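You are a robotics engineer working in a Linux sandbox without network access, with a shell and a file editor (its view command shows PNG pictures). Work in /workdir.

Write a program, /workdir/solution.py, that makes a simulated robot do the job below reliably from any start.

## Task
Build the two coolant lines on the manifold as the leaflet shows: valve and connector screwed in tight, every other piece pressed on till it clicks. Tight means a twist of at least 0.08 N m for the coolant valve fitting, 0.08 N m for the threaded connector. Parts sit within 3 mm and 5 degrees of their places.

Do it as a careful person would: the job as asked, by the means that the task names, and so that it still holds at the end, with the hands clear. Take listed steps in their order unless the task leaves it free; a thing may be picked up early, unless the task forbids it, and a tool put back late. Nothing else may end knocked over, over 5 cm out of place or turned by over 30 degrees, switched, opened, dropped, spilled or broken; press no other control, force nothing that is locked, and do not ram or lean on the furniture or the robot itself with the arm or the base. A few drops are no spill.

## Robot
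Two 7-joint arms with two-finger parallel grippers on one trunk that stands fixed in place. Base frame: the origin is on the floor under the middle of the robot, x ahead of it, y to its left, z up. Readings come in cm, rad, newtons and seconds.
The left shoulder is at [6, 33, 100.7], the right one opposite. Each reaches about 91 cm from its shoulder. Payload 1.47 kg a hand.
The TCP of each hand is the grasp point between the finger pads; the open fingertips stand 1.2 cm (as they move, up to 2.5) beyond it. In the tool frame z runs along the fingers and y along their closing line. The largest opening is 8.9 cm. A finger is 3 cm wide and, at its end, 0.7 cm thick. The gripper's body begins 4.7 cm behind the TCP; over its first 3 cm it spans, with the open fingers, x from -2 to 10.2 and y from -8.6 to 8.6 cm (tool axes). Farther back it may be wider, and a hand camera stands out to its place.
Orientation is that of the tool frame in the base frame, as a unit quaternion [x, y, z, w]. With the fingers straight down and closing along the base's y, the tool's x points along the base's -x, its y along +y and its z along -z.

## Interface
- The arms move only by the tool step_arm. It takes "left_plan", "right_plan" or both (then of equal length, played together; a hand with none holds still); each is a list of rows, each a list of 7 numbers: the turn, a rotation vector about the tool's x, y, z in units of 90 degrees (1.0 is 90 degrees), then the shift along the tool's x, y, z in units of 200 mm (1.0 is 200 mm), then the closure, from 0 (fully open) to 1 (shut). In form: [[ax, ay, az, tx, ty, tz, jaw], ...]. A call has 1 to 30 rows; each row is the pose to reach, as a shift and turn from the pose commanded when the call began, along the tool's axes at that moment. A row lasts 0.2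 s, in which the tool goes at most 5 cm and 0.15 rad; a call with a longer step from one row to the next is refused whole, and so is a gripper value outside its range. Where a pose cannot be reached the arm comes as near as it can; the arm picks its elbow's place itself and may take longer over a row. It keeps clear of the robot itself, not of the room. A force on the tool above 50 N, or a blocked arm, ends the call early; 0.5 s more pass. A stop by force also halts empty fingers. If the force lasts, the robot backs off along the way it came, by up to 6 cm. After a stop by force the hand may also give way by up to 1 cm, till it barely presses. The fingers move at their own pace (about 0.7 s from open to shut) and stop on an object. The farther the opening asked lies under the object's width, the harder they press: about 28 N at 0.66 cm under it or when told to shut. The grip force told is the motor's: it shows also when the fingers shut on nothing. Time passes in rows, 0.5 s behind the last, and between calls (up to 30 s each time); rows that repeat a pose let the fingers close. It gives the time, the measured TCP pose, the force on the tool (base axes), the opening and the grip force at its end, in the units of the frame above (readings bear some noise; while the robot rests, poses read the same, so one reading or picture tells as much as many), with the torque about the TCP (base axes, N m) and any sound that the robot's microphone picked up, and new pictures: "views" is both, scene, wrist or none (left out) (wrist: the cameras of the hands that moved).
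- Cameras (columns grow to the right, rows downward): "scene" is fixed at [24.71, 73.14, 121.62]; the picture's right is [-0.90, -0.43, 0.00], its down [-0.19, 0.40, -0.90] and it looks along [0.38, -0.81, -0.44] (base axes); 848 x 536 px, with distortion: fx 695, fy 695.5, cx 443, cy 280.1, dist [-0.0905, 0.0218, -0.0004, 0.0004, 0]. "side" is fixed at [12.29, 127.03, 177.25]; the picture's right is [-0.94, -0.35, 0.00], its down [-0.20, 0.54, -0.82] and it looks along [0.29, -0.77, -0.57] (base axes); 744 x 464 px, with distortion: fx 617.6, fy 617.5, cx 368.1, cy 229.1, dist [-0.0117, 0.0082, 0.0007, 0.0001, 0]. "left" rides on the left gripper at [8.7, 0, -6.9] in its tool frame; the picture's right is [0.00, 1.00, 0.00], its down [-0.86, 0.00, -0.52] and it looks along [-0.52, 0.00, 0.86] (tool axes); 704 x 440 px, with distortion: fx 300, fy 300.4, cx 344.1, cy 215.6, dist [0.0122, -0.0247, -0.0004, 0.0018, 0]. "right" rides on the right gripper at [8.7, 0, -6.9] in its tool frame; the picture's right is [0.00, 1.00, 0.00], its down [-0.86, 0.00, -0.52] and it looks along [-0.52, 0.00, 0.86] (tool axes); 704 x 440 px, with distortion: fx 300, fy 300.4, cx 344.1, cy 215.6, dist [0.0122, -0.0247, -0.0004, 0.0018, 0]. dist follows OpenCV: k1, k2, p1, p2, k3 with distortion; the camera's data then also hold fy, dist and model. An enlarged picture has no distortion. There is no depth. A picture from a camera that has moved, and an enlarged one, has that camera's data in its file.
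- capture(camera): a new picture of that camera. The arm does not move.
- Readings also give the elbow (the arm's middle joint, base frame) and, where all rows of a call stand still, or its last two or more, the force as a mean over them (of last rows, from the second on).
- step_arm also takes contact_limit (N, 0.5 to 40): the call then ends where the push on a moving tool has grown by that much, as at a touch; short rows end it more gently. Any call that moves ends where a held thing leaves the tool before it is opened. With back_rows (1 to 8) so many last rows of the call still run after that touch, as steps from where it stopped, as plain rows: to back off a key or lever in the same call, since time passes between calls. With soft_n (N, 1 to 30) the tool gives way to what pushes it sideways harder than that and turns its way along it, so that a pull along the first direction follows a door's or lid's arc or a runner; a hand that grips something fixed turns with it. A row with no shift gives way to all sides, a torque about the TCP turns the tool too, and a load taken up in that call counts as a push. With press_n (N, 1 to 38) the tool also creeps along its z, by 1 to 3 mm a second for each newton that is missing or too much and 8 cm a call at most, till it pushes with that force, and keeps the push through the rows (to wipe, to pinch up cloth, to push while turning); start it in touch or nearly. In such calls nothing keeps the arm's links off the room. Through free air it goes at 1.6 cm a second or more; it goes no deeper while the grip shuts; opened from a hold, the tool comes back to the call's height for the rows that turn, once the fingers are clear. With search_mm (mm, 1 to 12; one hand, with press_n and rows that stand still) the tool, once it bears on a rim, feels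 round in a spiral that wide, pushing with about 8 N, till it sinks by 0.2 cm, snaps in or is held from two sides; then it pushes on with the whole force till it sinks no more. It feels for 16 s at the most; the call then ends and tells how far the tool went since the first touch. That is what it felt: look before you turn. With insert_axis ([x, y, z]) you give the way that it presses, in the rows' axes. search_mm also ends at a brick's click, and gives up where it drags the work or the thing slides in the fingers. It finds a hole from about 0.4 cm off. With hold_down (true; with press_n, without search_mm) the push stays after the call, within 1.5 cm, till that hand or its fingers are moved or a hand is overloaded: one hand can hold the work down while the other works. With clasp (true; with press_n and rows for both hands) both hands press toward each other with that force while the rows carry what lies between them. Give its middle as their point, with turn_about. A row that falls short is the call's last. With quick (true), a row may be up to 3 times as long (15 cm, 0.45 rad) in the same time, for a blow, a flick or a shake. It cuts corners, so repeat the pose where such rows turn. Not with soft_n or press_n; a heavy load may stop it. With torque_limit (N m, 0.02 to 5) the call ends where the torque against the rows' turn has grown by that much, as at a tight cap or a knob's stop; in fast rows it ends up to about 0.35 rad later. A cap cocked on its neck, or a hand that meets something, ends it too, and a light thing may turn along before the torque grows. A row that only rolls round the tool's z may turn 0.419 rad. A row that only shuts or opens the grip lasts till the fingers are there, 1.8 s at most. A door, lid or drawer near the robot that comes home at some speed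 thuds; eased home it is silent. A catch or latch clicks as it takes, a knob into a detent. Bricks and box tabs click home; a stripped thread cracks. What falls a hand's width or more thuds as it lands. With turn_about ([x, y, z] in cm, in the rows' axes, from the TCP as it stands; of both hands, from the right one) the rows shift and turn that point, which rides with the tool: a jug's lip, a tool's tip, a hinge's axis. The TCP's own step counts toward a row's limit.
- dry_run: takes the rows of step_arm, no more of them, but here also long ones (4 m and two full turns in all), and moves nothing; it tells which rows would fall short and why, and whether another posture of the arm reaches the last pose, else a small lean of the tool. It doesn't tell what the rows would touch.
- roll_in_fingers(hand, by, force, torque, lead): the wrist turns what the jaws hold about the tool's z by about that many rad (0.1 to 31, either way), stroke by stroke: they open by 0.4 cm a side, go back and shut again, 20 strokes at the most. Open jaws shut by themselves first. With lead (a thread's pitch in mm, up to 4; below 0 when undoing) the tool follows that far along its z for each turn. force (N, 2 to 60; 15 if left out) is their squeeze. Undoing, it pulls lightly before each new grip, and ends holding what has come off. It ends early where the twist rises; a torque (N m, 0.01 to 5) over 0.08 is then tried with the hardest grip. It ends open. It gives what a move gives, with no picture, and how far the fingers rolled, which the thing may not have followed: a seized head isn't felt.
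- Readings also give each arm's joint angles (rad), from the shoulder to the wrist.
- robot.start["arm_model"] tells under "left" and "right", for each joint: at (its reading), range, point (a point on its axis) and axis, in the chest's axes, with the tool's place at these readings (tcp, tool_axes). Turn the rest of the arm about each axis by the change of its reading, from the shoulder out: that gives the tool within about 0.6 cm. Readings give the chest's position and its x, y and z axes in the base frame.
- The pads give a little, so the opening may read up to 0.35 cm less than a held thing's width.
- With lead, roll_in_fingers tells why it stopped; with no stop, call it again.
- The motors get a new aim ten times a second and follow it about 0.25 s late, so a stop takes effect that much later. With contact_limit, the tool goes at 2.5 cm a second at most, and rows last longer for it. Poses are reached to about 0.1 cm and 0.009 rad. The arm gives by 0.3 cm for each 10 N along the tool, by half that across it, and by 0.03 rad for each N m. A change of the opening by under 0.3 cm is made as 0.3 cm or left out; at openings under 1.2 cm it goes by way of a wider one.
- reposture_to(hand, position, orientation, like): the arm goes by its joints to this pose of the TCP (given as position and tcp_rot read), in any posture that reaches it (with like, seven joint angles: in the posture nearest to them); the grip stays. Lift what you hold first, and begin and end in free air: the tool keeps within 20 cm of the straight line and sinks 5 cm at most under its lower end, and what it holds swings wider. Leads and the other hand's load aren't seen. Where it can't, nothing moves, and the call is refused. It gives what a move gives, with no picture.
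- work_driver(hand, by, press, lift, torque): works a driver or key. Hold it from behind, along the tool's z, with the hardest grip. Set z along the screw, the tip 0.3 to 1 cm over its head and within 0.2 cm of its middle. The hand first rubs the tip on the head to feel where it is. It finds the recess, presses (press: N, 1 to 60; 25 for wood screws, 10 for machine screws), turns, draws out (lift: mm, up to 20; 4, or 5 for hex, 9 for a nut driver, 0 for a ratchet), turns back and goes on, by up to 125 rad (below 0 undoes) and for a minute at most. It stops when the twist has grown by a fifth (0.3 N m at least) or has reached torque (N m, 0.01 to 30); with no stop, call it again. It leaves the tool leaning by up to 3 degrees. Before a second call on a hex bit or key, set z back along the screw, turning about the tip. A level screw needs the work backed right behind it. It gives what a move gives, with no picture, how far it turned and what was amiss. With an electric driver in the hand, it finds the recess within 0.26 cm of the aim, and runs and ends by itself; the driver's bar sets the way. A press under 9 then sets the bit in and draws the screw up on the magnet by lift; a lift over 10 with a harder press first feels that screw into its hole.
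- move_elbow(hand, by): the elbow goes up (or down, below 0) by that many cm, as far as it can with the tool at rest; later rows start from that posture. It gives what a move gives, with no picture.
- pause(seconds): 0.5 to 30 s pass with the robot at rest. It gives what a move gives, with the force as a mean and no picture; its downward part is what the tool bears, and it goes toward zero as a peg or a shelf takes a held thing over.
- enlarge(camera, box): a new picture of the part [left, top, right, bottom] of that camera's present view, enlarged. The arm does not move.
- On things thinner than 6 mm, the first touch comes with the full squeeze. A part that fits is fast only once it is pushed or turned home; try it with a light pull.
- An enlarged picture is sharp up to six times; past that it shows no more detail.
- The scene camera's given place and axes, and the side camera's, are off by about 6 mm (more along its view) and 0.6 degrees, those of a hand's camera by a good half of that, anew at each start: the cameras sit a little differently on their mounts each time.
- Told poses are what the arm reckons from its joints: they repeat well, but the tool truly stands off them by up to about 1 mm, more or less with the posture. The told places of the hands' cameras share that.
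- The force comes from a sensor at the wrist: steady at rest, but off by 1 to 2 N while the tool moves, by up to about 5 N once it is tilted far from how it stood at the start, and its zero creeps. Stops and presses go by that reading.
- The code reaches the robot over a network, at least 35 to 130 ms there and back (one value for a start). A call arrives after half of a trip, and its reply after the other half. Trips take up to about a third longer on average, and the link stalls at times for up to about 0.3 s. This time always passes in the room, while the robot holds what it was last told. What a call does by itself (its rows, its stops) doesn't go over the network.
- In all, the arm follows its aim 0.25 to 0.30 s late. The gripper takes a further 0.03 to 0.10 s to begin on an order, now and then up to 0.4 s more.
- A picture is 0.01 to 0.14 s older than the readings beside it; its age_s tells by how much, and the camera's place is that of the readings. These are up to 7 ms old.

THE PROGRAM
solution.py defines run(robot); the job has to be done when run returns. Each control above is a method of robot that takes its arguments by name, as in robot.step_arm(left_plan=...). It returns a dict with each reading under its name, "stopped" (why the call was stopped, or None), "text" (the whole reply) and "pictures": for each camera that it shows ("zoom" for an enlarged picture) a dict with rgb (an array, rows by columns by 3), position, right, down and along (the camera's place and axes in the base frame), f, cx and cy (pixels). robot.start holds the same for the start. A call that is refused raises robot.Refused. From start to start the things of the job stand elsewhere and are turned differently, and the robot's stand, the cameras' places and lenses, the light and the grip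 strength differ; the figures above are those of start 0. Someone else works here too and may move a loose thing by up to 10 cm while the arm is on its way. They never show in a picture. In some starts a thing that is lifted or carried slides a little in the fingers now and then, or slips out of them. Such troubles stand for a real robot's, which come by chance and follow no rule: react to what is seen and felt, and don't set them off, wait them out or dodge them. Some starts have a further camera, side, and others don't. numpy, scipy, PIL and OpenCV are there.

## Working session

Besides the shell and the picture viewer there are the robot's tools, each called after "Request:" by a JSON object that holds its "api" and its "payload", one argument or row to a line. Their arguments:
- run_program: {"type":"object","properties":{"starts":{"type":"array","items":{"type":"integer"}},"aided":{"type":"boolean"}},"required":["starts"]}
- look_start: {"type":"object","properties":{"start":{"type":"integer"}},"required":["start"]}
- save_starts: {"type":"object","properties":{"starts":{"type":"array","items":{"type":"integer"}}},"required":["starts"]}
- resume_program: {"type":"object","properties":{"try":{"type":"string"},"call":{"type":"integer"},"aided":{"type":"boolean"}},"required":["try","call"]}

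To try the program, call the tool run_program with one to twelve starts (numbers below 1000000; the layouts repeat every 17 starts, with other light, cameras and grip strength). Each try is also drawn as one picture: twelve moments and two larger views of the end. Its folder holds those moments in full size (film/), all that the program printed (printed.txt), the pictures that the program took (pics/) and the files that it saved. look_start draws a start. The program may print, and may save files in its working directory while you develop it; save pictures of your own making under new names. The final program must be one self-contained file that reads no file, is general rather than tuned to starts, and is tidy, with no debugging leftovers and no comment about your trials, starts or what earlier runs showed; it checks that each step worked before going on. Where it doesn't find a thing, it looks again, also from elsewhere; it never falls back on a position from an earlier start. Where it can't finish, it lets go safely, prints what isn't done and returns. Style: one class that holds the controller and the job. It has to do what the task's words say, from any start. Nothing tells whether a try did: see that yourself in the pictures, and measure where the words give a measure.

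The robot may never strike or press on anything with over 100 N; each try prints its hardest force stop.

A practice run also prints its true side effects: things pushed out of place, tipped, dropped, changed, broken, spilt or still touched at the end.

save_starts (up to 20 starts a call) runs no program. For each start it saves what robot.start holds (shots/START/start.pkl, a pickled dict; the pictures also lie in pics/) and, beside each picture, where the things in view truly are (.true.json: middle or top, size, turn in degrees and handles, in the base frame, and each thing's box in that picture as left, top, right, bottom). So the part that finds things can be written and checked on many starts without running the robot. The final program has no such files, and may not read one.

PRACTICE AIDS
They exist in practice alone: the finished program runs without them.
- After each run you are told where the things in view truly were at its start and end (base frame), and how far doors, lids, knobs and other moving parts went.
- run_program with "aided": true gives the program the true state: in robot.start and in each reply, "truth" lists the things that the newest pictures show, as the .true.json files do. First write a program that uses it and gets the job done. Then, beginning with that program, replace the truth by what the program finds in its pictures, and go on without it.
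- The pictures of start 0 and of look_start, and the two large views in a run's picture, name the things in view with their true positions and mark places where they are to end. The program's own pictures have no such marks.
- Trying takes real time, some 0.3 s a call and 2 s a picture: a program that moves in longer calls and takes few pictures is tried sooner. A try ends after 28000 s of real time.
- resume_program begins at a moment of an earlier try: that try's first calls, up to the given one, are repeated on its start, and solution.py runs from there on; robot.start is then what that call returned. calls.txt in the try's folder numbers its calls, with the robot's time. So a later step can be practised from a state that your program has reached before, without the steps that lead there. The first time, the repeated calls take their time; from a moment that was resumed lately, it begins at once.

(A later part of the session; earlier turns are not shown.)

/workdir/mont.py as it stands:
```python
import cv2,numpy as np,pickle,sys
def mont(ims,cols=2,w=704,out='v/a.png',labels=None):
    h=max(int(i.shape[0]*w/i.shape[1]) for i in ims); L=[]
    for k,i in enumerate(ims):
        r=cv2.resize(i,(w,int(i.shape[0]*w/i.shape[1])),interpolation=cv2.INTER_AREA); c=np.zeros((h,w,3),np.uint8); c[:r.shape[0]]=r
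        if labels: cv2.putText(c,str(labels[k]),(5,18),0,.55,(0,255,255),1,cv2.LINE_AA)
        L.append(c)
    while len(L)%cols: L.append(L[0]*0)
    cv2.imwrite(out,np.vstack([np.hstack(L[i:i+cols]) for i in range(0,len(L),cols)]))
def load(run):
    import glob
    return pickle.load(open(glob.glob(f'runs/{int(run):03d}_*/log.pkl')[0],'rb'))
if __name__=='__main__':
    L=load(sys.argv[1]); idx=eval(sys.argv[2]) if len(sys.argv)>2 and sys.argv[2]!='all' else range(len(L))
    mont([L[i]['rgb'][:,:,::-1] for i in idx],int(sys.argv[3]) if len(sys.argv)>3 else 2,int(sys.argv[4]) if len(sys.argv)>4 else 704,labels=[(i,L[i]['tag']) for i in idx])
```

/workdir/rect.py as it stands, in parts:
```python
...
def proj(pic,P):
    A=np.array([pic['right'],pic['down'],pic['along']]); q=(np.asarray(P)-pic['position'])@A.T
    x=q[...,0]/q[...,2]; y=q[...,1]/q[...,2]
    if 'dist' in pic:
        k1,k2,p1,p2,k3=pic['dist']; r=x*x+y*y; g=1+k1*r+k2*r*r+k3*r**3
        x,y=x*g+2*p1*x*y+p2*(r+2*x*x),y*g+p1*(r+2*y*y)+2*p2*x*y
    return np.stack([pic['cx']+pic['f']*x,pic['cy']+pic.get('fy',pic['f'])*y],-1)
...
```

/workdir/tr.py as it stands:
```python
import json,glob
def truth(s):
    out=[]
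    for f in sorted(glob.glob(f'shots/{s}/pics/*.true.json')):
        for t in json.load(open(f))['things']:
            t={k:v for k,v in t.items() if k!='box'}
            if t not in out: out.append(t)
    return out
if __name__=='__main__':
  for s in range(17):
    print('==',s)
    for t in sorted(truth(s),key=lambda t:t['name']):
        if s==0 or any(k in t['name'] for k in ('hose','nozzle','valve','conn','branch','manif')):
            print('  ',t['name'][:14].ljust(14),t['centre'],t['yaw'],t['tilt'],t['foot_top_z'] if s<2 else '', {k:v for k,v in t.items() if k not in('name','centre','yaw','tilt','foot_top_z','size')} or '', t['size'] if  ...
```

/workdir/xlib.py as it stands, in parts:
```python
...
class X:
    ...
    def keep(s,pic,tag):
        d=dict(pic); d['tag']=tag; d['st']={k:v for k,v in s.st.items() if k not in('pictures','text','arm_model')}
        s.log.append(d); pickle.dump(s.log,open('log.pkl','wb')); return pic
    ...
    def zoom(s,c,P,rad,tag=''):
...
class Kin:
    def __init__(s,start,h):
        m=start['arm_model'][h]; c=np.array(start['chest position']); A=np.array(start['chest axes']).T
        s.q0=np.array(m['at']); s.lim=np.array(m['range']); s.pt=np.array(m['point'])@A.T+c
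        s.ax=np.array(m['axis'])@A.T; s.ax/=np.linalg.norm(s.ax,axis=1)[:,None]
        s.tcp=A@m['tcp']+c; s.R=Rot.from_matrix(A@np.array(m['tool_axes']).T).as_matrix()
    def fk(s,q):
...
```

```bash
mkdir -p /workdir/src && cd /workdir && cat > c1.py <<'E'
import pickle,cv2,numpy as np
from rect import proj
from mont import mont
ims=[];lab=[]
for s in range(17):
    st=pickle.load(open(f'shots/{s}/start.pkl','rb'))
    for h in('left','right'):
        pic=st['pictures'][h]; im=cv2.GaussianBlur(pic['rgb'].astype(np.float32),(0,0),1.5)
        px=im[::4,::4].reshape(-1,3); px=px[px.mean(1)>60]
        g=np.ones(3)
        for tol in(.25,.12,.06,.06):
            q=px/g; ok=np.ptp(q,axis=1)<tol*q.mean(1); g=np.median(px[ok]/px[ok].mean(1,keepdims=True),0)
        q=px/g; gr=q[(q[:,1]>1.12*q[:,0])&(q[:,1]>1.12*q[:,2])]
        print(s,h[0],g.round(3),np.median(gr,0).round(0),(np.median(gr,0)/np.median(gr,0)[1]).round(2),end=' | ' if h=='left' else '\n')
        if h=='left':
            X,Y=np.meshgrid(np.arange(20,100,.2),np.arange(50,-70,-.2),indexing='ij')
            m=proj(pic,np.stack([X,Y,X*0+73],-1)).astype(np.float32)[::-1]
            ims.append(cv2.remap(np.clip(pic['rgb']/g,0,255).astype(np.uint8),m[...,0],m[...,1],1)[:,:,::-1]); lab.append(s)
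mont(ims,4,480,'v/b.png',lab)
E
python3 c1.py
```

```text
0 l [1.013 1.024 0.96 ] [ 94. 109.  96.] [0.86 1.   0.88] | 0 r [1.014 1.019 0.966] [83. 96. 85.] [0.86 1.   0.88]
1 l [0.921 1.013 1.065] [80. 93. 81.] [0.86 1.   0.87] | 1 r [0.971 1.004 1.023] [ 86. 100.  88.] [0.86 1.   0.88]
2 l [1.064 1.017 0.917] [ 88. 103.  90.] [0.86 1.   0.87] | 2 r [1.013 1.028 0.959] [84. 99. 87.] [0.85 1.   0.88]
3 l [1.006 1.031 0.961] [ 98. 114. 100.] [0.86 1.   0.87] | 3 r [1.008 1.03  0.964] [77. 91. 80.] [0.85 1.   0.88]
4 l [1.001 1.001 0.997] [ 88. 102.  89.] [0.86 1.   0.87] | 4 r [1.01  1.008 0.982] [79. 95. 84.] [0.83 1.   0.89]
5 l [1.038 1.004 0.956] [ 92. 107.  93.] [0.86 1.   0.88] | 5 r [1.032 1.015 0.951] [ 87. 101.  88.] [0.86 1.   0.88]
6 l [0.991 1.031 0.977] [85. 98. 85.] [0.86 1.   0.87] | 6 r [0.995 1.025 0.982] [75. 90. 79.] [0.84 1.   0.88]
7 l [1.052 0.99  0.957] [ 90. 105.  91.] [0.86 1.   0.87] | 7 r [1.005 1.003 0.991] [101. 118. 104.] [0.86 1.   0.88]
8 l [0.934 1.018 1.046] [ 99. 116. 101.] [0.86 1.   0.87] | 8 r [0.981 1.024 0.995] [ 96. 112.  99.] [0.86 1.   0.88]
9 l [0.996 1.006 0.997] [85. 99. 87.] [0.86 1.   0.87] | 9 r [1.016 1.001 0.984] [71. 85. 75.] [0.84 1.   0.88]
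10 l [1.003 1.031 0.964] [78. 91. 80.] [0.85 1.   0.88] | 10 r [1.    1.051 0.948] [80. 94. 82.] [0.86 1.   0.88]
11 l [0.943 1.02  1.034] [67. 79. 68.] [0.85 1.   0.87] | 11 r [0.976 1.024 1.002] [76. 90. 79.] [0.85 1.   0.88]
12 l [1.028 1.02  0.95 ] [117. 136. 119.] [0.86 1.   0.88] | 12 r [1.1   1.004 0.896] [ 89. 104.  91.] [0.86 1.   0.88]
13 l [1.046 1.003 0.948] [ 92. 107.  94.] [0.86 1.   0.88] | 13 r [1.004 1.016 0.98 ] [81. 94. 83.] [0.86 1.   0.88]
14 l [0.937 1.014 1.047] [110. 128. 112.] [0.86 1.   0.88] | 14 r [0.931 1.021 1.046] [ 94. 110.  97.] [0.85 1.   0.88]
15 l [0.983 1.014 1.001] [ 98. 115. 100.] [0.86 1.   0.87] | 15 r [0.977 1.014 1.007] [ 86. 101.  89.] [0.85 1.   0.88]
16 l [0.993 1.021 0.983] [ 92. 107.  93.] [0.86 1.   0.87] | 16 r [1.05  1.047 0.905] [80. 94. 83.] [0.85 1.   0.88]
```

View /workdir/v/b.png

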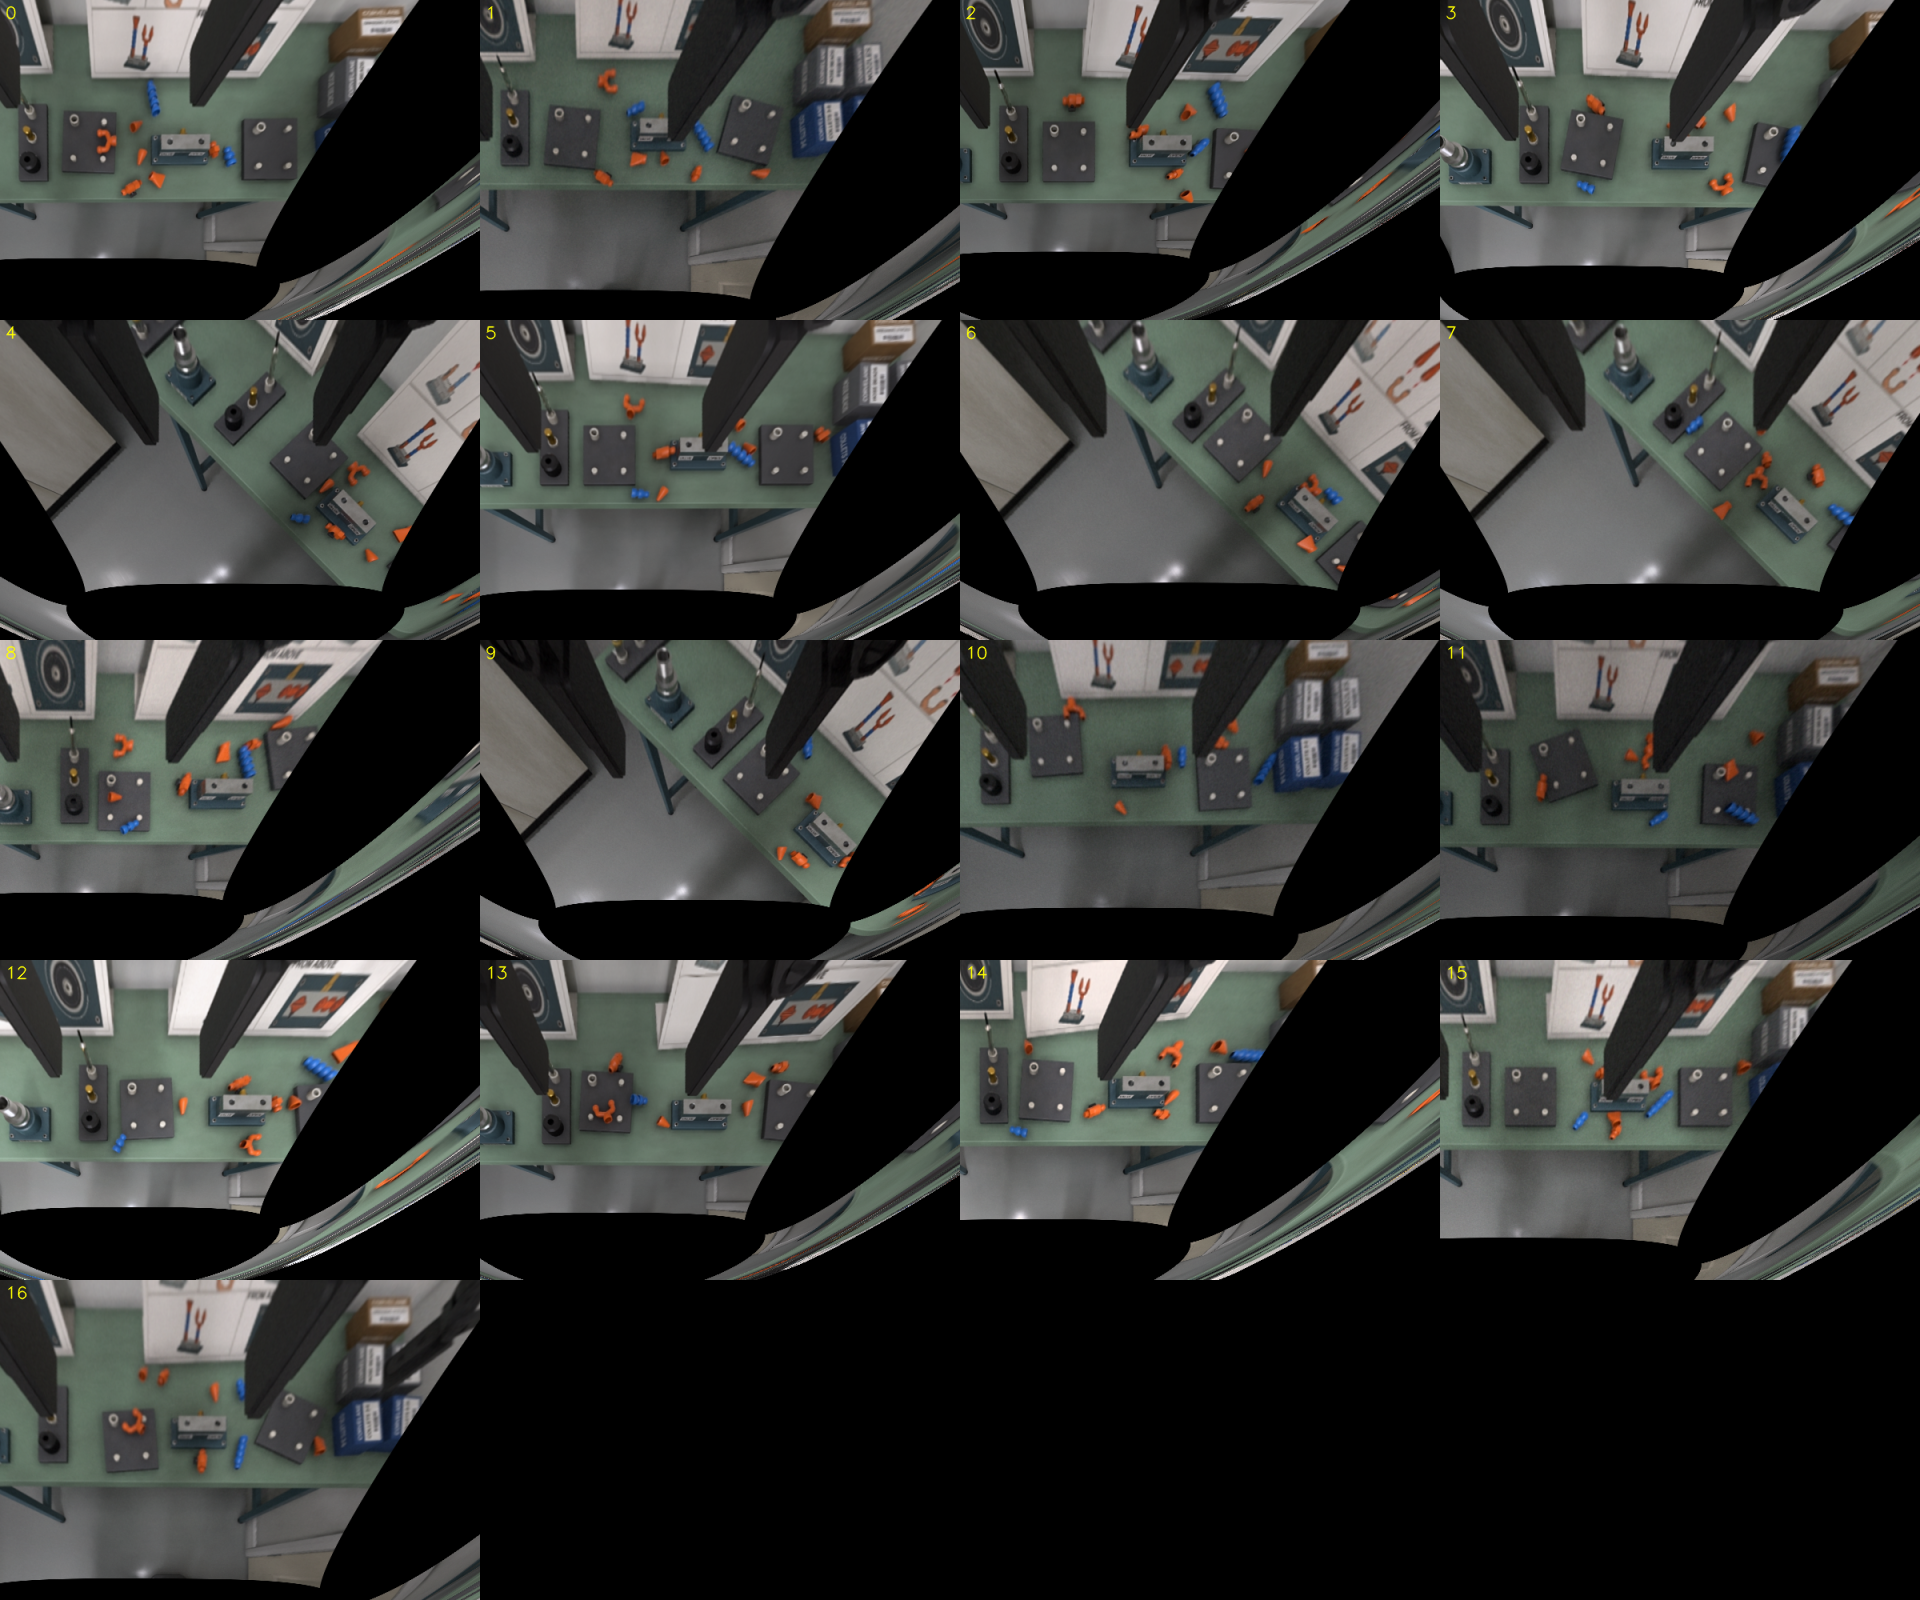

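```bash
cd /workdir && python3 mont.py 6 'range(9)' 3 480
```

```text
(no output)
```

View /workdir/v/a.png

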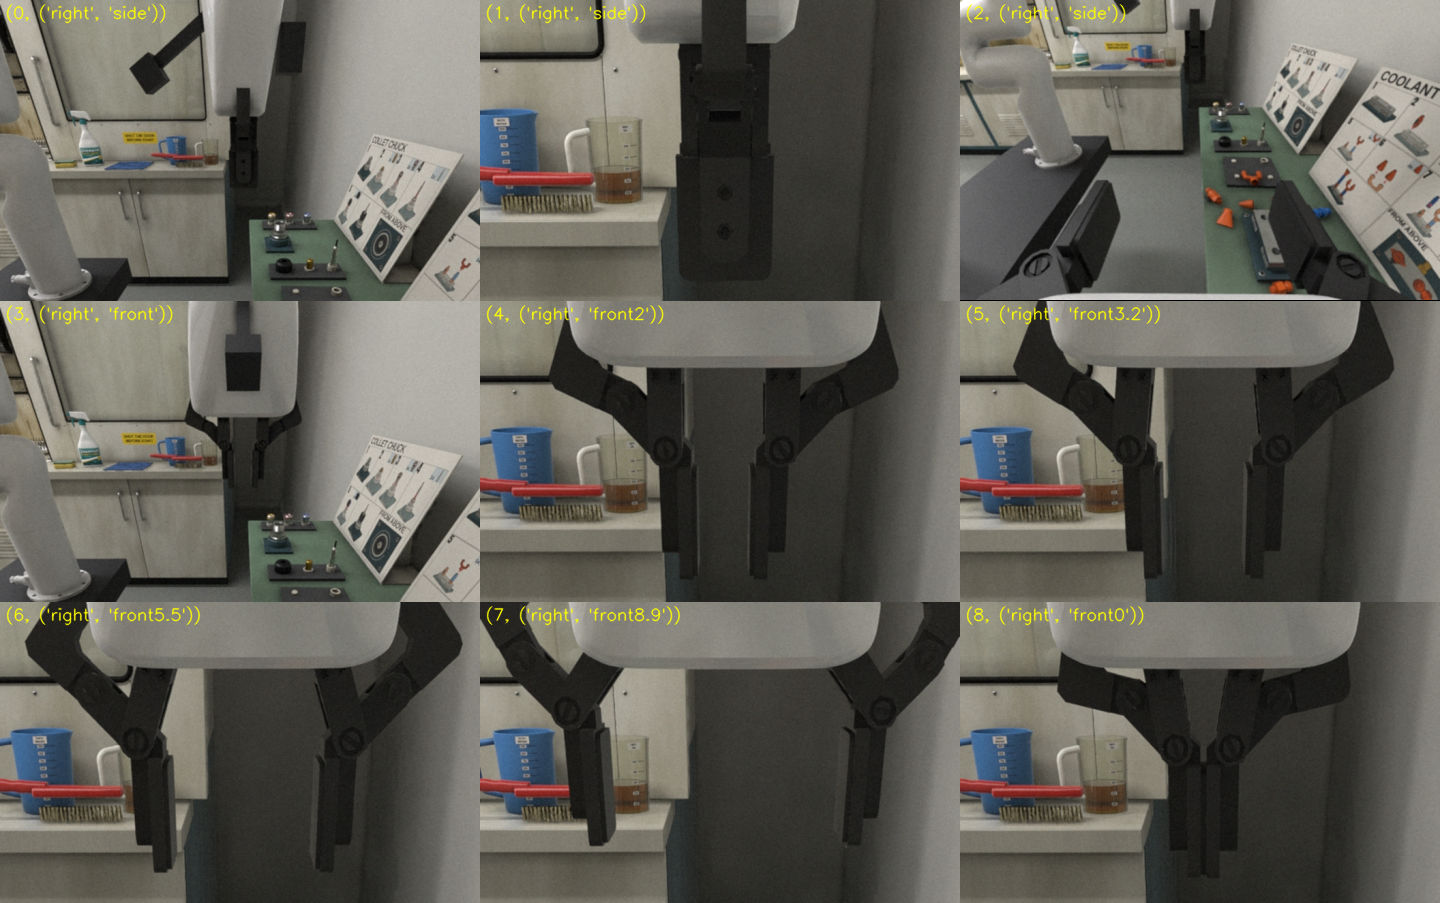

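```bash
cd /workdir && python3 - <<'E'
from mont import load
import numpy as np
p=load(6)[2]
def ray(u,v):
    u*=704/480; v*=704/480
    return p['along']+(u-p['cx'])/p['f']*p['right']+(v-p['cy'])/p['f']*p['down']
print(p['position'])
# arm base disc centre should be (6,33,~74)
for n,(u,v) in dict(base=(98,155),corner=(150,135),edge=(140,175),edge2=(0,300),edge3=(0,270)).items():
    r=ray(u,v); print(n,p['position']+r*(74-p['position'][2])/r[2])
E
cat > src/a_core.py <<'E'
"""Builds the two coolant lines on the manifold.

Lengths are in cm and poses are 4 x 4 matrices in the robot's base frame. The bench frame has its origin on
the bench top under the middle of the manifold, x toward the inlet (the back) and y toward the valve's port.
A part's frame has its origin in the middle of its foot, z toward its top and x along its wide side.
"""
from functools import lru_cache
from itertools import product
from types import SimpleNamespace as Record

import cv2
import numpy as np
from scipy.optimize import least_squares
from scipy.spatial.transform import Rotation

X, Y, Z = np.eye(3)
HANDS = ("left", "right")


# ---------------------------------------------------------------- geometry

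def unit(v):
    v = np.asarray(v, float)
    return v / np.maximum(np.linalg.norm(v, axis=-1, keepdims=True), 1e-9)


def length(v):
    return np.linalg.norm(v, axis=-1)


def rot_y(angle):
    c, s, o = np.cos(angle), np.sin(angle), np.zeros_like(angle, float)
    return np.stack([c, o, s, o, o + 1, o, -s, o, c], -1).reshape(np.shape(angle) + (3, 3))


def rot_z(angle):
    c, s, o = np.cos(angle), np.sin(angle), np.zeros_like(angle, float)
    return np.stack([c, -s, o, s, c, o, o, o, o + 1], -1).reshape(np.shape(angle) + (3, 3))


def rot(vector):
    return Rotation.from_rotvec(vector).as_matrix()


def rot_vector(matrix):
    return Rotation.from_matrix(matrix).as_rotvec()


def pose(turn=np.eye(3), place=(0, 0, 0)):
    turn, place = np.asarray(turn, float), np.asarray(place, float)
    out = np.zeros(np.broadcast_shapes(turn.shape[:-2], place.shape[:-1]) + (4, 4))
    out[..., :3, :3], out[..., :3, 3], out[..., 3, 3] = turn, place, 1
    return out


def shifted(frame, shift):
    return pose(frame[..., :3, :3], frame[..., :3, 3] + shift)


def turned(frame, turn, pivot):
    return pose(turn @ frame[:3, :3], pivot + turn @ (frame[:3, 3] - pivot))


def inverse(frame):
    return np.linalg.inv(frame)


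def carry(frame, points):
    """Points given in a frame (or in each of a stack of frames), in the frame's parent."""
    points = np.asarray(points, float)
    origin = frame[..., :3, 3] if points.ndim == 1 else frame[..., None, :3, 3]
    return points @ np.swapaxes(frame[..., :3, :3], -1, -2) + origin


def angle_between(a, b):
    return np.arccos(np.clip((unit(a) * unit(b)).sum(-1), -1, 1))


def box_points(low, high, step):
    """Points on the faces of a box."""
    ticks = [np.linspace(a, b, int(np.ceil((b - a) / step)) + 1) for a, b in zip(low, high)]
    grid = np.stack(np.meshgrid(*ticks), -1).reshape(-1, 3)
    return grid[(np.isclose(grid, low) | np.isclose(grid, high)).any(1)]


# ---------------------------------------------------------------- the arms and hands

WIDEST = 8.9
PAD_HALF, PAD_LENGTH, PAD_THICK = 1.5, 4.0, 0.7
CAMERA = pose(np.array([[0, 1, 0], [-0.856, 0, -0.517], [-0.517, 0, 0.856]]).T, (8.7, 0, -6.9))
TOOL_DOWN = np.diag([1.0, -1.0, -1.0])
ARM_RADIUS = 6.5
PLATFORM_FRONT, PLATFORM_TOP = 22.0, 75.0


def fingertip(opening):
    """How far the fingertips stand beyond the TCP."""
    return float(np.interp(opening, [0, 3.2, 4.4, 5.5, 7.2, 8.9], [2.45, 2.45, 2.33, 2.15, 1.77, 1.2]))


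@lru_cache(maxsize=None)
def hand_points(opening):
    """Points on the fingers and on the rest of the hand, in the tool frame."""
    side, tip = opening / 2, fingertip(opening)
    finger = np.vstack([box_points((-PAD_HALF, side, tip - PAD_LENGTH), (PAD_HALF, side + PAD_THICK, tip), 0.5),
                        box_points((-0.9, side + 0.9, tip - PAD_LENGTH), (0.9, side + 1.25, tip - 0.9), 0.6)])
    joints = [(side + 0.3, -4.7), (side + 0.3, tip - 4.5), (side + 1.5, tip - 4.4), (side + 4.8, tip - 6.8),
              (side + 4.4, tip - 9)]
    link = np.array([(x, y, z) for a, b in zip(joints, joints[1:]) for y, z in np.linspace(a, b, 4)
                     for x in (-1.2, 0, 1.2)])
    body = np.vstack([link, link * [1, -1, 1], box_points((-2.4, -5.2, -8), (2.4, 5.2, -4.7), 1.7),
                      box_points((-3.7, -5.2, -15), (3.7, 5.2, -9), 2.1), box_points((-5.8, -2, -12), (-3, 2, -8.2), 2),
                      box_points((7.2, -1.6, -10.1), (11, 1.6, -6.3), 1.9), np.linspace((4, 0, -12), (7, 0, -9.5), 3)])
    return np.vstack([finger, finger * [1, -1, 1]]), body


def arm_geometry(start, hand):
    """The arm's links, found by turning the told joints back to zero."""
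    model, chest = start["arm_model"][hand], pose(np.array(start["chest axes"]).T, start["chest position"])
    frame, points, axes = chest, [], []
    for reading, point, axis in zip(model["at"], np.array(model["point"]), unit(model["axis"])):
        points.append(carry(frame, point))
        axes.append(frame[:3, :3] @ axis)
        frame = frame @ turned(pose(), rot(-reading * axis), point)
    tool = frame @ pose(np.array(model["tool_axes"]).T, model["tcp"])
    upper, fore = (points[3] - points[0]) * [1, 0, 1], (points[5] - points[3]) * [1, 0, 1]
    return Record(shoulder=points[0], upper=upper, fore=fore, last=(tool[:3, 3] - points[5]) * [1, 0, 1],
                  sign=np.sign([axis[2 - i % 2] for i, axis in enumerate(axes)]), tool=np.round(tool[:3, :3]),
                  straight=np.arctan2(upper[0], upper[2]) - np.arctan2(fore[0], fore[2]),
                  limits=np.array(model["range"]).T)


def forward(arm, joints):
    """The tool's pose and the centres of balls that cover the arm (the elbow first), for each set of joints."""
    q = np.moveaxis(np.asarray(joints, float) * arm.sign, -1, 0)
    upper = rot_z(q[0]) @ rot_y(q[1]) @ rot_z(q[2])
    fore = upper @ rot_y(q[3])
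    last = fore @ rot_z(q[4]) @ rot_y(q[5])
    elbow = arm.shoulder + upper @ arm.upper
    wrist = elbow + fore @ arm.fore
    balls = [elbow] + [elbow + fore @ (arm.fore * [1, 1, share]) for share in (0.2, 0.45, 0.7, 0.85, 1)]
    balls += [wrist + last @ (arm.last * [1, 1, share]) for share in (0, 0.25)]
    return pose(last @ rot_z(q[6]) @ arm.tool, wrist + last @ arm.last), np.stack(balls, -2)


def postures(arm, tool):
    """Joint sets that put the tool at a pose, in closed form for a range of angles of the last joint."""
    q7 = np.linspace(-2.9, 2.9, 117)
    last = tool[:3, :3] @ arm.tool.T @ rot_z(-q7)
    span = tool[:3, 3] - last @ arm.last - arm.shoulder
    a, b = length(arm.upper), length(arm.fore)
    cosine = (length(span) ** 2 - a * a - b * b) / (2 * a * b)
    q4 = arm.straight + np.arccos(np.clip(cosine, -1, 1))
    folded = arm.upper + rot_y(q4) @ arm.fore
    slant, span = np.arctan2(folded[:, 0], folded[:, 2]), unit(span)
    along = (last[:, :, 1] * span).sum(1)
    across = unit(last[:, :, 1] - along[:, None] * span)
    swivel = -along / np.tan(q4 - slant) / np.sqrt(np.maximum(1 - along ** 2, 1e-9))
    ok = (abs(cosine) < 0.96) & (abs(swivel) < 1)
    q7, last, q4, slant, span, across, swivel = (v[ok] for v in (q7, last, q4, slant, span, across, swivel[:, None]))
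    found = []
    for side, flip in product((1, -1), (1, -1)):
        normal = swivel * across + side * np.sqrt(1 - swivel ** 2) * np.cross(span, across)
        upper = np.stack([normal, np.cross(span, normal), span], -1) @ rot_y(-slant)
        wrist = np.swapaxes(upper @ rot_y(q4), 1, 2) @ last
        found.append(np.stack([np.arctan2(flip * upper[:, 1, 2], flip * upper[:, 0, 2]),
                               flip * np.arccos(np.clip(upper[:, 2, 2], -1, 1)),
                               np.arctan2(flip * upper[:, 2, 1], -flip * upper[:, 2, 0]), q4,
                               np.arctan2(-wrist[:, 0, 1], wrist[:, 1, 1]),
                               np.arctan2(-wrist[:, 2, 0], wrist[:, 2, 2]), q7], -1))
    joints = np.concatenate(found) * arm.sign
    return joints[((joints > arm.limits[0] + 0.14) & (joints < arm.limits[1] - 0.14)).all(1)]


def strain(arm, joints):
    """How awkward postures are: twisted, near a joint's end or stretched out."""
    room = np.minimum(joints - arm.limits[0], arm.limits[1] - joints)
    bend = joints[..., 3] * arm.sign[3] - arm.straight
    return (5 * (np.maximum(0, 0.6 - room) ** 2).sum(-1) + 8 * np.maximum(0, 0.75 - bend) ** 2
            + joints ** 2 @ [0, 0, 0.5, 0, 0.3, 0, 0.04])


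def steer(arm, joints, tools):
    """Joint sets near the given ones that come as near to the tool poses as they can."""
    joints = np.array(joints, float)
    for _ in range(8):
        now = forward(arm, joints[:, None] + np.vstack([np.zeros(7), 1e-4 * np.eye(7)]))[0]
        turn = tools[:, None, :3, :3] @ np.swapaxes(now[..., :3, :3], -1, -2)
        miss = np.concatenate([(tools[:, None, :3, 3] - now[..., :3, 3]) / 15,
                               rot_vector(turn.reshape(-1, 3, 3)).reshape(-1, 8, 3)], -1)
        slope = (miss[:, :1] - miss[:, 1:]) / 1e-4
        step = (slope @ np.linalg.solve(np.swapaxes(slope, 1, 2) @ slope + 0.01 * np.eye(6), miss[:, 0, :, None]))[..., 0]
        joints += step * np.minimum(1, 0.25 / (abs(step).max(1, keepdims=True) + 1e-9))
        joints = np.clip(joints, arm.limits[0] + 0.1, arm.limits[1] - 0.1)
        joints[:, 3] = arm.sign[3] * np.maximum(joints[:, 3] * arm.sign[3], arm.straight + 0.25)
    return joints


E
cat > src/b_view.py <<'E'
# ---------------------------------------------------------------- pictures

def white_of(rgb):
    """The camera's colour cast and brightness, from the grey of floor and walls and the green of the bench."""
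    pixels = cv2.GaussianBlur(rgb.astype(np.float32), (0, 0), 1.5)[::4, ::4].reshape(-1, 3)
    pixels, white = pixels[pixels.mean(1) > 50], np.ones(3)
    for tolerance in (0.25, 0.12, 0.06, 0.06):
        seen = pixels / white
        grey = pixels[np.ptp(seen, axis=1) < tolerance * seen.mean(1)]
        white = np.median(grey / grey.mean(1, keepdims=True), 0) if len(grey) else white
    seen = pixels / white
    bench = seen[is_bench(seen), 1]
    return white * np.median(bench if len(bench) else seen[:, 1]) / 100


def is_bench(rgb):
    r, g, b = np.moveaxis(rgb, -1, 0)
    return (g > 1.075 * r) & (g > 1.055 * b) & (g < 1.4 * r)


def is_teal(rgb):
    r, g, b = np.moveaxis(rgb, -1, 0)
    return (b > 1.2 * r) & (g > 1.1 * r) & (b > g) & (b < 1.35 * g)


def is_grey(rgb, darkest, lightest):
    light = rgb.mean(-1)
    return (np.ptp(rgb, axis=-1) < 0.1 * light + 3) & (light > darkest) & (light < lightest) & ~is_bench(rgb)


def is_brass(rgb):
    r, g, b = np.moveaxis(rgb, -1, 0)
    return (g > 0.62 * r) & (g < 0.95 * r) & (b < 0.7 * g)


def project(view, points):
    seen = carry(view.from_base, points)
    return view.centre + view.focal * seen[..., :2] / np.maximum(seen[..., 2:], 0.5)


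def rays(view, pixels):
    """Directions in the base frame, with a depth of one."""
    flat = (np.asarray(pixels, float) - view.centre) / view.focal
    return np.concatenate([flat, np.ones_like(flat[..., :1])], -1) @ view.from_base[:3, :3]


def on_level(view, pixels, height):
    ray = rays(view, pixels)
    return view.eye + ray * (height - view.eye[2]) / np.minimum(ray[..., 2:], -1e-3)


def sample(view, image, points):
    """An image's values where a grid of points appears in it; zero outside."""
    at = project(view, points).astype(np.float32)
    return cv2.remap(np.asarray(image, np.float32), at[..., 0], at[..., 1], cv2.INTER_LINEAR)


def mounted(view, mount):
    """Sets a view's camera from its told pose and the mount's error: a turn, a shift and a zoom."""
    camera = view.told @ pose(rot(mount[:3]), mount[3:6])
    view.eye, view.from_base, view.focal = camera[:3, 3], inverse(camera), view.told_focal * (1 + mount[6])
    return view


def make_view(picture, white, mount, opening):
    rgb, focal, centre = picture["rgb"], picture["f"], np.array([picture["cx"], picture["cy"]])
    if "dist" in picture:
        lens = np.array([[focal, 0, centre[0]], [0, focal, centre[1]], [0, 0, 1]])
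        rgb = cv2.undistort(rgb, lens, np.array(picture["dist"], float))
    axes = rot(rot_vector(np.array([picture["right"], picture["down"], picture["along"]]).T))
    view = mounted(Record(rgb=(rgb / white).astype(np.float32), told=pose(axes, picture["position"]),
                          told_focal=focal, centre=centre), mount)
    view.soft = cv2.GaussianBlur(view.rgb, (0, 0), 0.9)
    hidden = np.zeros(rgb.shape[:2], np.uint8)
    side, tip = opening / 2, fingertip(opening)
    for sign in (1, -1):
        for low, high in (((-1.8, side - 0.25, tip - 4.5), (1.8, side + 1.5, tip + 0.3)),
                          ((-1.8, side - 0.25, -5), (1.8, side + 3.5, tip - 3.7))):
            corners = carry(view.told @ inverse(CAMERA), np.array(list(product(*zip(low, high)))) * [1, sign, 1])
            cv2.fillConvexPoly(hidden, cv2.convexHull(project(view, corners).astype(np.int32)), 1)
    view.open = hidden == 0
    return view


# ---------------------------------------------------------------- the manifold

BASE_HALF, BASE_TOP = (3.5, 7.0), 1.2
BLOCK_HALF, BLOCK_TOP = (1.7, 5.5), 3.6
INLET_REACH = 3.9
PORT = 3.6
SCREWS = np.array([(x, y, 1.25) for x in (-2.7, 2.7) for y in (-6.2, 6.2)])


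def find_manifold(views):
    """The bench frame that best shows a steel block on a teal base on the green bench, and how well it does."""
    def outline(half, height):
        points = box_points((-half[0], -half[1], -9), (half[0], half[1], 9), 1.0)
        return points[points[:, 2] == 0] + height * Z

    marks = [(lambda rgb: is_grey(rgb, 85, 300), box_points((-1.3, -5.1, BLOCK_TOP), (1.3, 5.1, BLOCK_TOP), 1.3), 1),
             (is_teal, outline((3.0, 6.6), BASE_TOP), 1), (is_bench, outline((4.4, 7.9), 0), 1),
             (is_brass, np.array([(x, 0, 2.4) for x in (2.3, 2.8, 3.3)]), 0)]
    maps = [[cv2.GaussianBlur((test(view.soft) & view.open).astype(np.float32), (0, 0), 1) for test, _, _ in marks]
            for view in views]

    def scores(frames):
        shares = []
        for i, (_, points, _) in enumerate(marks):
            points = carry(frames, points)
            shares.append(sum(sample(view, images[i], points).mean(1) for view, images in zip(views, maps))
                          / (sum(sample(view, view.open, points).mean(1) for view in views) + 0.3))
        return (shares[0] * shares[1] * shares[2]) ** (1 / 3) + 0.15 * shares[3]

    found = []
    for view, (steel, teal, _, _) in zip(views, maps):
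        spots = np.argwhere((steel[::3, ::3] > 0.8) & (cv2.blur(teal, (41, 41))[::3, ::3] > 0.12))[:, ::-1] * 3
        spots = spots[::len(spots) // 250 + 1]
        for height in np.arange(60, 90, 3.0) if len(spots) else ():
            places = on_level(view, spots, height + BLOCK_TOP) - BLOCK_TOP * Z
            frames = pose(rot_z(np.radians(np.arange(0, 360, 10)))[:, None], places).reshape(-1, 4, 4)
            score = scores(frames)
            found.append((score.max(), frames[score.argmax()], view.eye))
    if not found:
        return None, 0.0
    score, best, eye = max(found, key=lambda entry: entry[0])
    for size in (1, 1, 0.5, 0.5, 0.25):
        steps = size * np.array(list(product((-1, 0, 1), (-1, 0, 1), (-2, -1, 0, 1, 2), (-1, 0, 1))))
        places = best[:3, 3] + steps[:, :3] * [0.5, 0.5, 0] + steps[:, 2:3] * unit(eye - best[:3, 3])
        frames = pose(rot_z(0.07 * steps[:, 3]) @ best[:3, :3], places)
        score = scores(frames)
        score, best = score.max(), frames[score.argmax()]
    return best, score


E
cat > dev.py <<'E'
import pickle,sys,time,glob,json,numpy as np
np.set_printoptions(precision=3,suppress=True,linewidth=160)
from tr import truth
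from mont import mont
def src(pat='src/*.py'): return ''.join(open(f).read() for f in sorted(glob.glob(pat)))
def start(s): return pickle.load(open(f'shots/{s}/start.pkl','rb'))
E
cat > t2.py <<'E'
from dev import *
exec(src())
for s in range(17):
    st=start(s); t=time.time()
    V=[make_view(st['pictures'][h],white_of(st['pictures'][h]['rgb']),np.zeros(7),8.9) for h in HANDS]
    B,sc=find_manifold(V); print(s,B[:3,3],np.degrees(np.arctan2(B[1,0],B[0,0])).round(1),round(sc,2),round(time.time()-t,1))
    for h in HANDS:
        a=arm_geometry(st,h); T,b=forward(a,st[h+'_joint angles'])
        if s in(0,4): print('   ',T[:3,3]-st[h+'_position'],a.upper,a.fore,a.last,a.sign,a.straight,len(postures(a,T)), abs(forward(a,postures(a,T))[0]-T).max())
E
python3 t2.py
```

```text
[ 48.   -18.93 109.67]
base [ 5.20497363 34.47099068 74.        ]
corner [16.89529836 47.63861524 74.        ]
edge [22.23466977 24.60933539 74.        ]
edge2 [12.66429882 -4.71003572 74.        ]
edge3 [ 8.40897478 -0.34131047 74.        ]
0 [62.627  4.872 71.806] -1.0 0.58 6.9
    [-0.026 -0.002 -0.01 ] [ 5.247 -0.    29.302] [-7.747  0.    34.253] [-7.597 -0.    24.672] [-1.  1. -1.  1. -1.  1. -1.] 0.3996083149239671 97 4.263256414560601e-14
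    [-0.005 -0.052 -0.017] [ 5.253  0.    29.303] [-7.745 -0.    34.255] [-7.596 -0.    24.679] [1. 1. 1. 1. 1. 1. 1.] 0.3997399785606173 88 4.263256414560601e-14
1 [68.253  5.862 69.364] 179.0 0.49 6.9
2 [62.919  0.005 71.433] 3.0 0.62 7.8
3 [61.778 -9.85  72.591] -1.0 0.64 7.1
4 [ 50.837 -36.397  72.   ] -46.0 0.67 5.7
    [-0.077 -0.058 -0.007] [ 5.252 -0.    29.297] [-7.753  0.    34.252] [-7.588  0.    24.675] [-1.  1. -1.  1. -1.  1. -1.] 0.399985154437252 71 2.842170943040401e-14
    [0.03  0.045 0.043] [ 5.253  0.    29.296] [-7.745 -0.    34.25 ] [-7.586 -0.    24.676] [1. 1. 1. 1. 1. 1. 1.] 0.39982027358820327 119 2.842170943040401e-14
5 [66.662 -4.669 71.287] 0.0 0.55 8.1
6 [ 51.391 -36.558  72.   ] -45.0 0.66 5.1
7 [ 51.085 -36.418  72.224] -46.0 0.72 6.3
8 [62.203 -5.031 71.796] 1.0 0.67 6.3
9 [ 50.683 -36.096  72.   ] -46.0 0.71 4.3
10 [68.812  5.262 70.188] 1.0 0.59 5.7
11 [61.665  0.169 72.396] -1.0 0.69 5.0
12 [63.084 -9.939 70.918] 2.0 0.65 4.4
13 [61.973 -5.492 71.814] 2.0 0.64 4.7
14 [67.245  5.441 72.   ] 7.0 0.58 4.3
15 [67.265  4.833 71.059] 0.0 0.57 5.0
16 [62.577  0.25  71.425] -2.0 0.64 4.1
```

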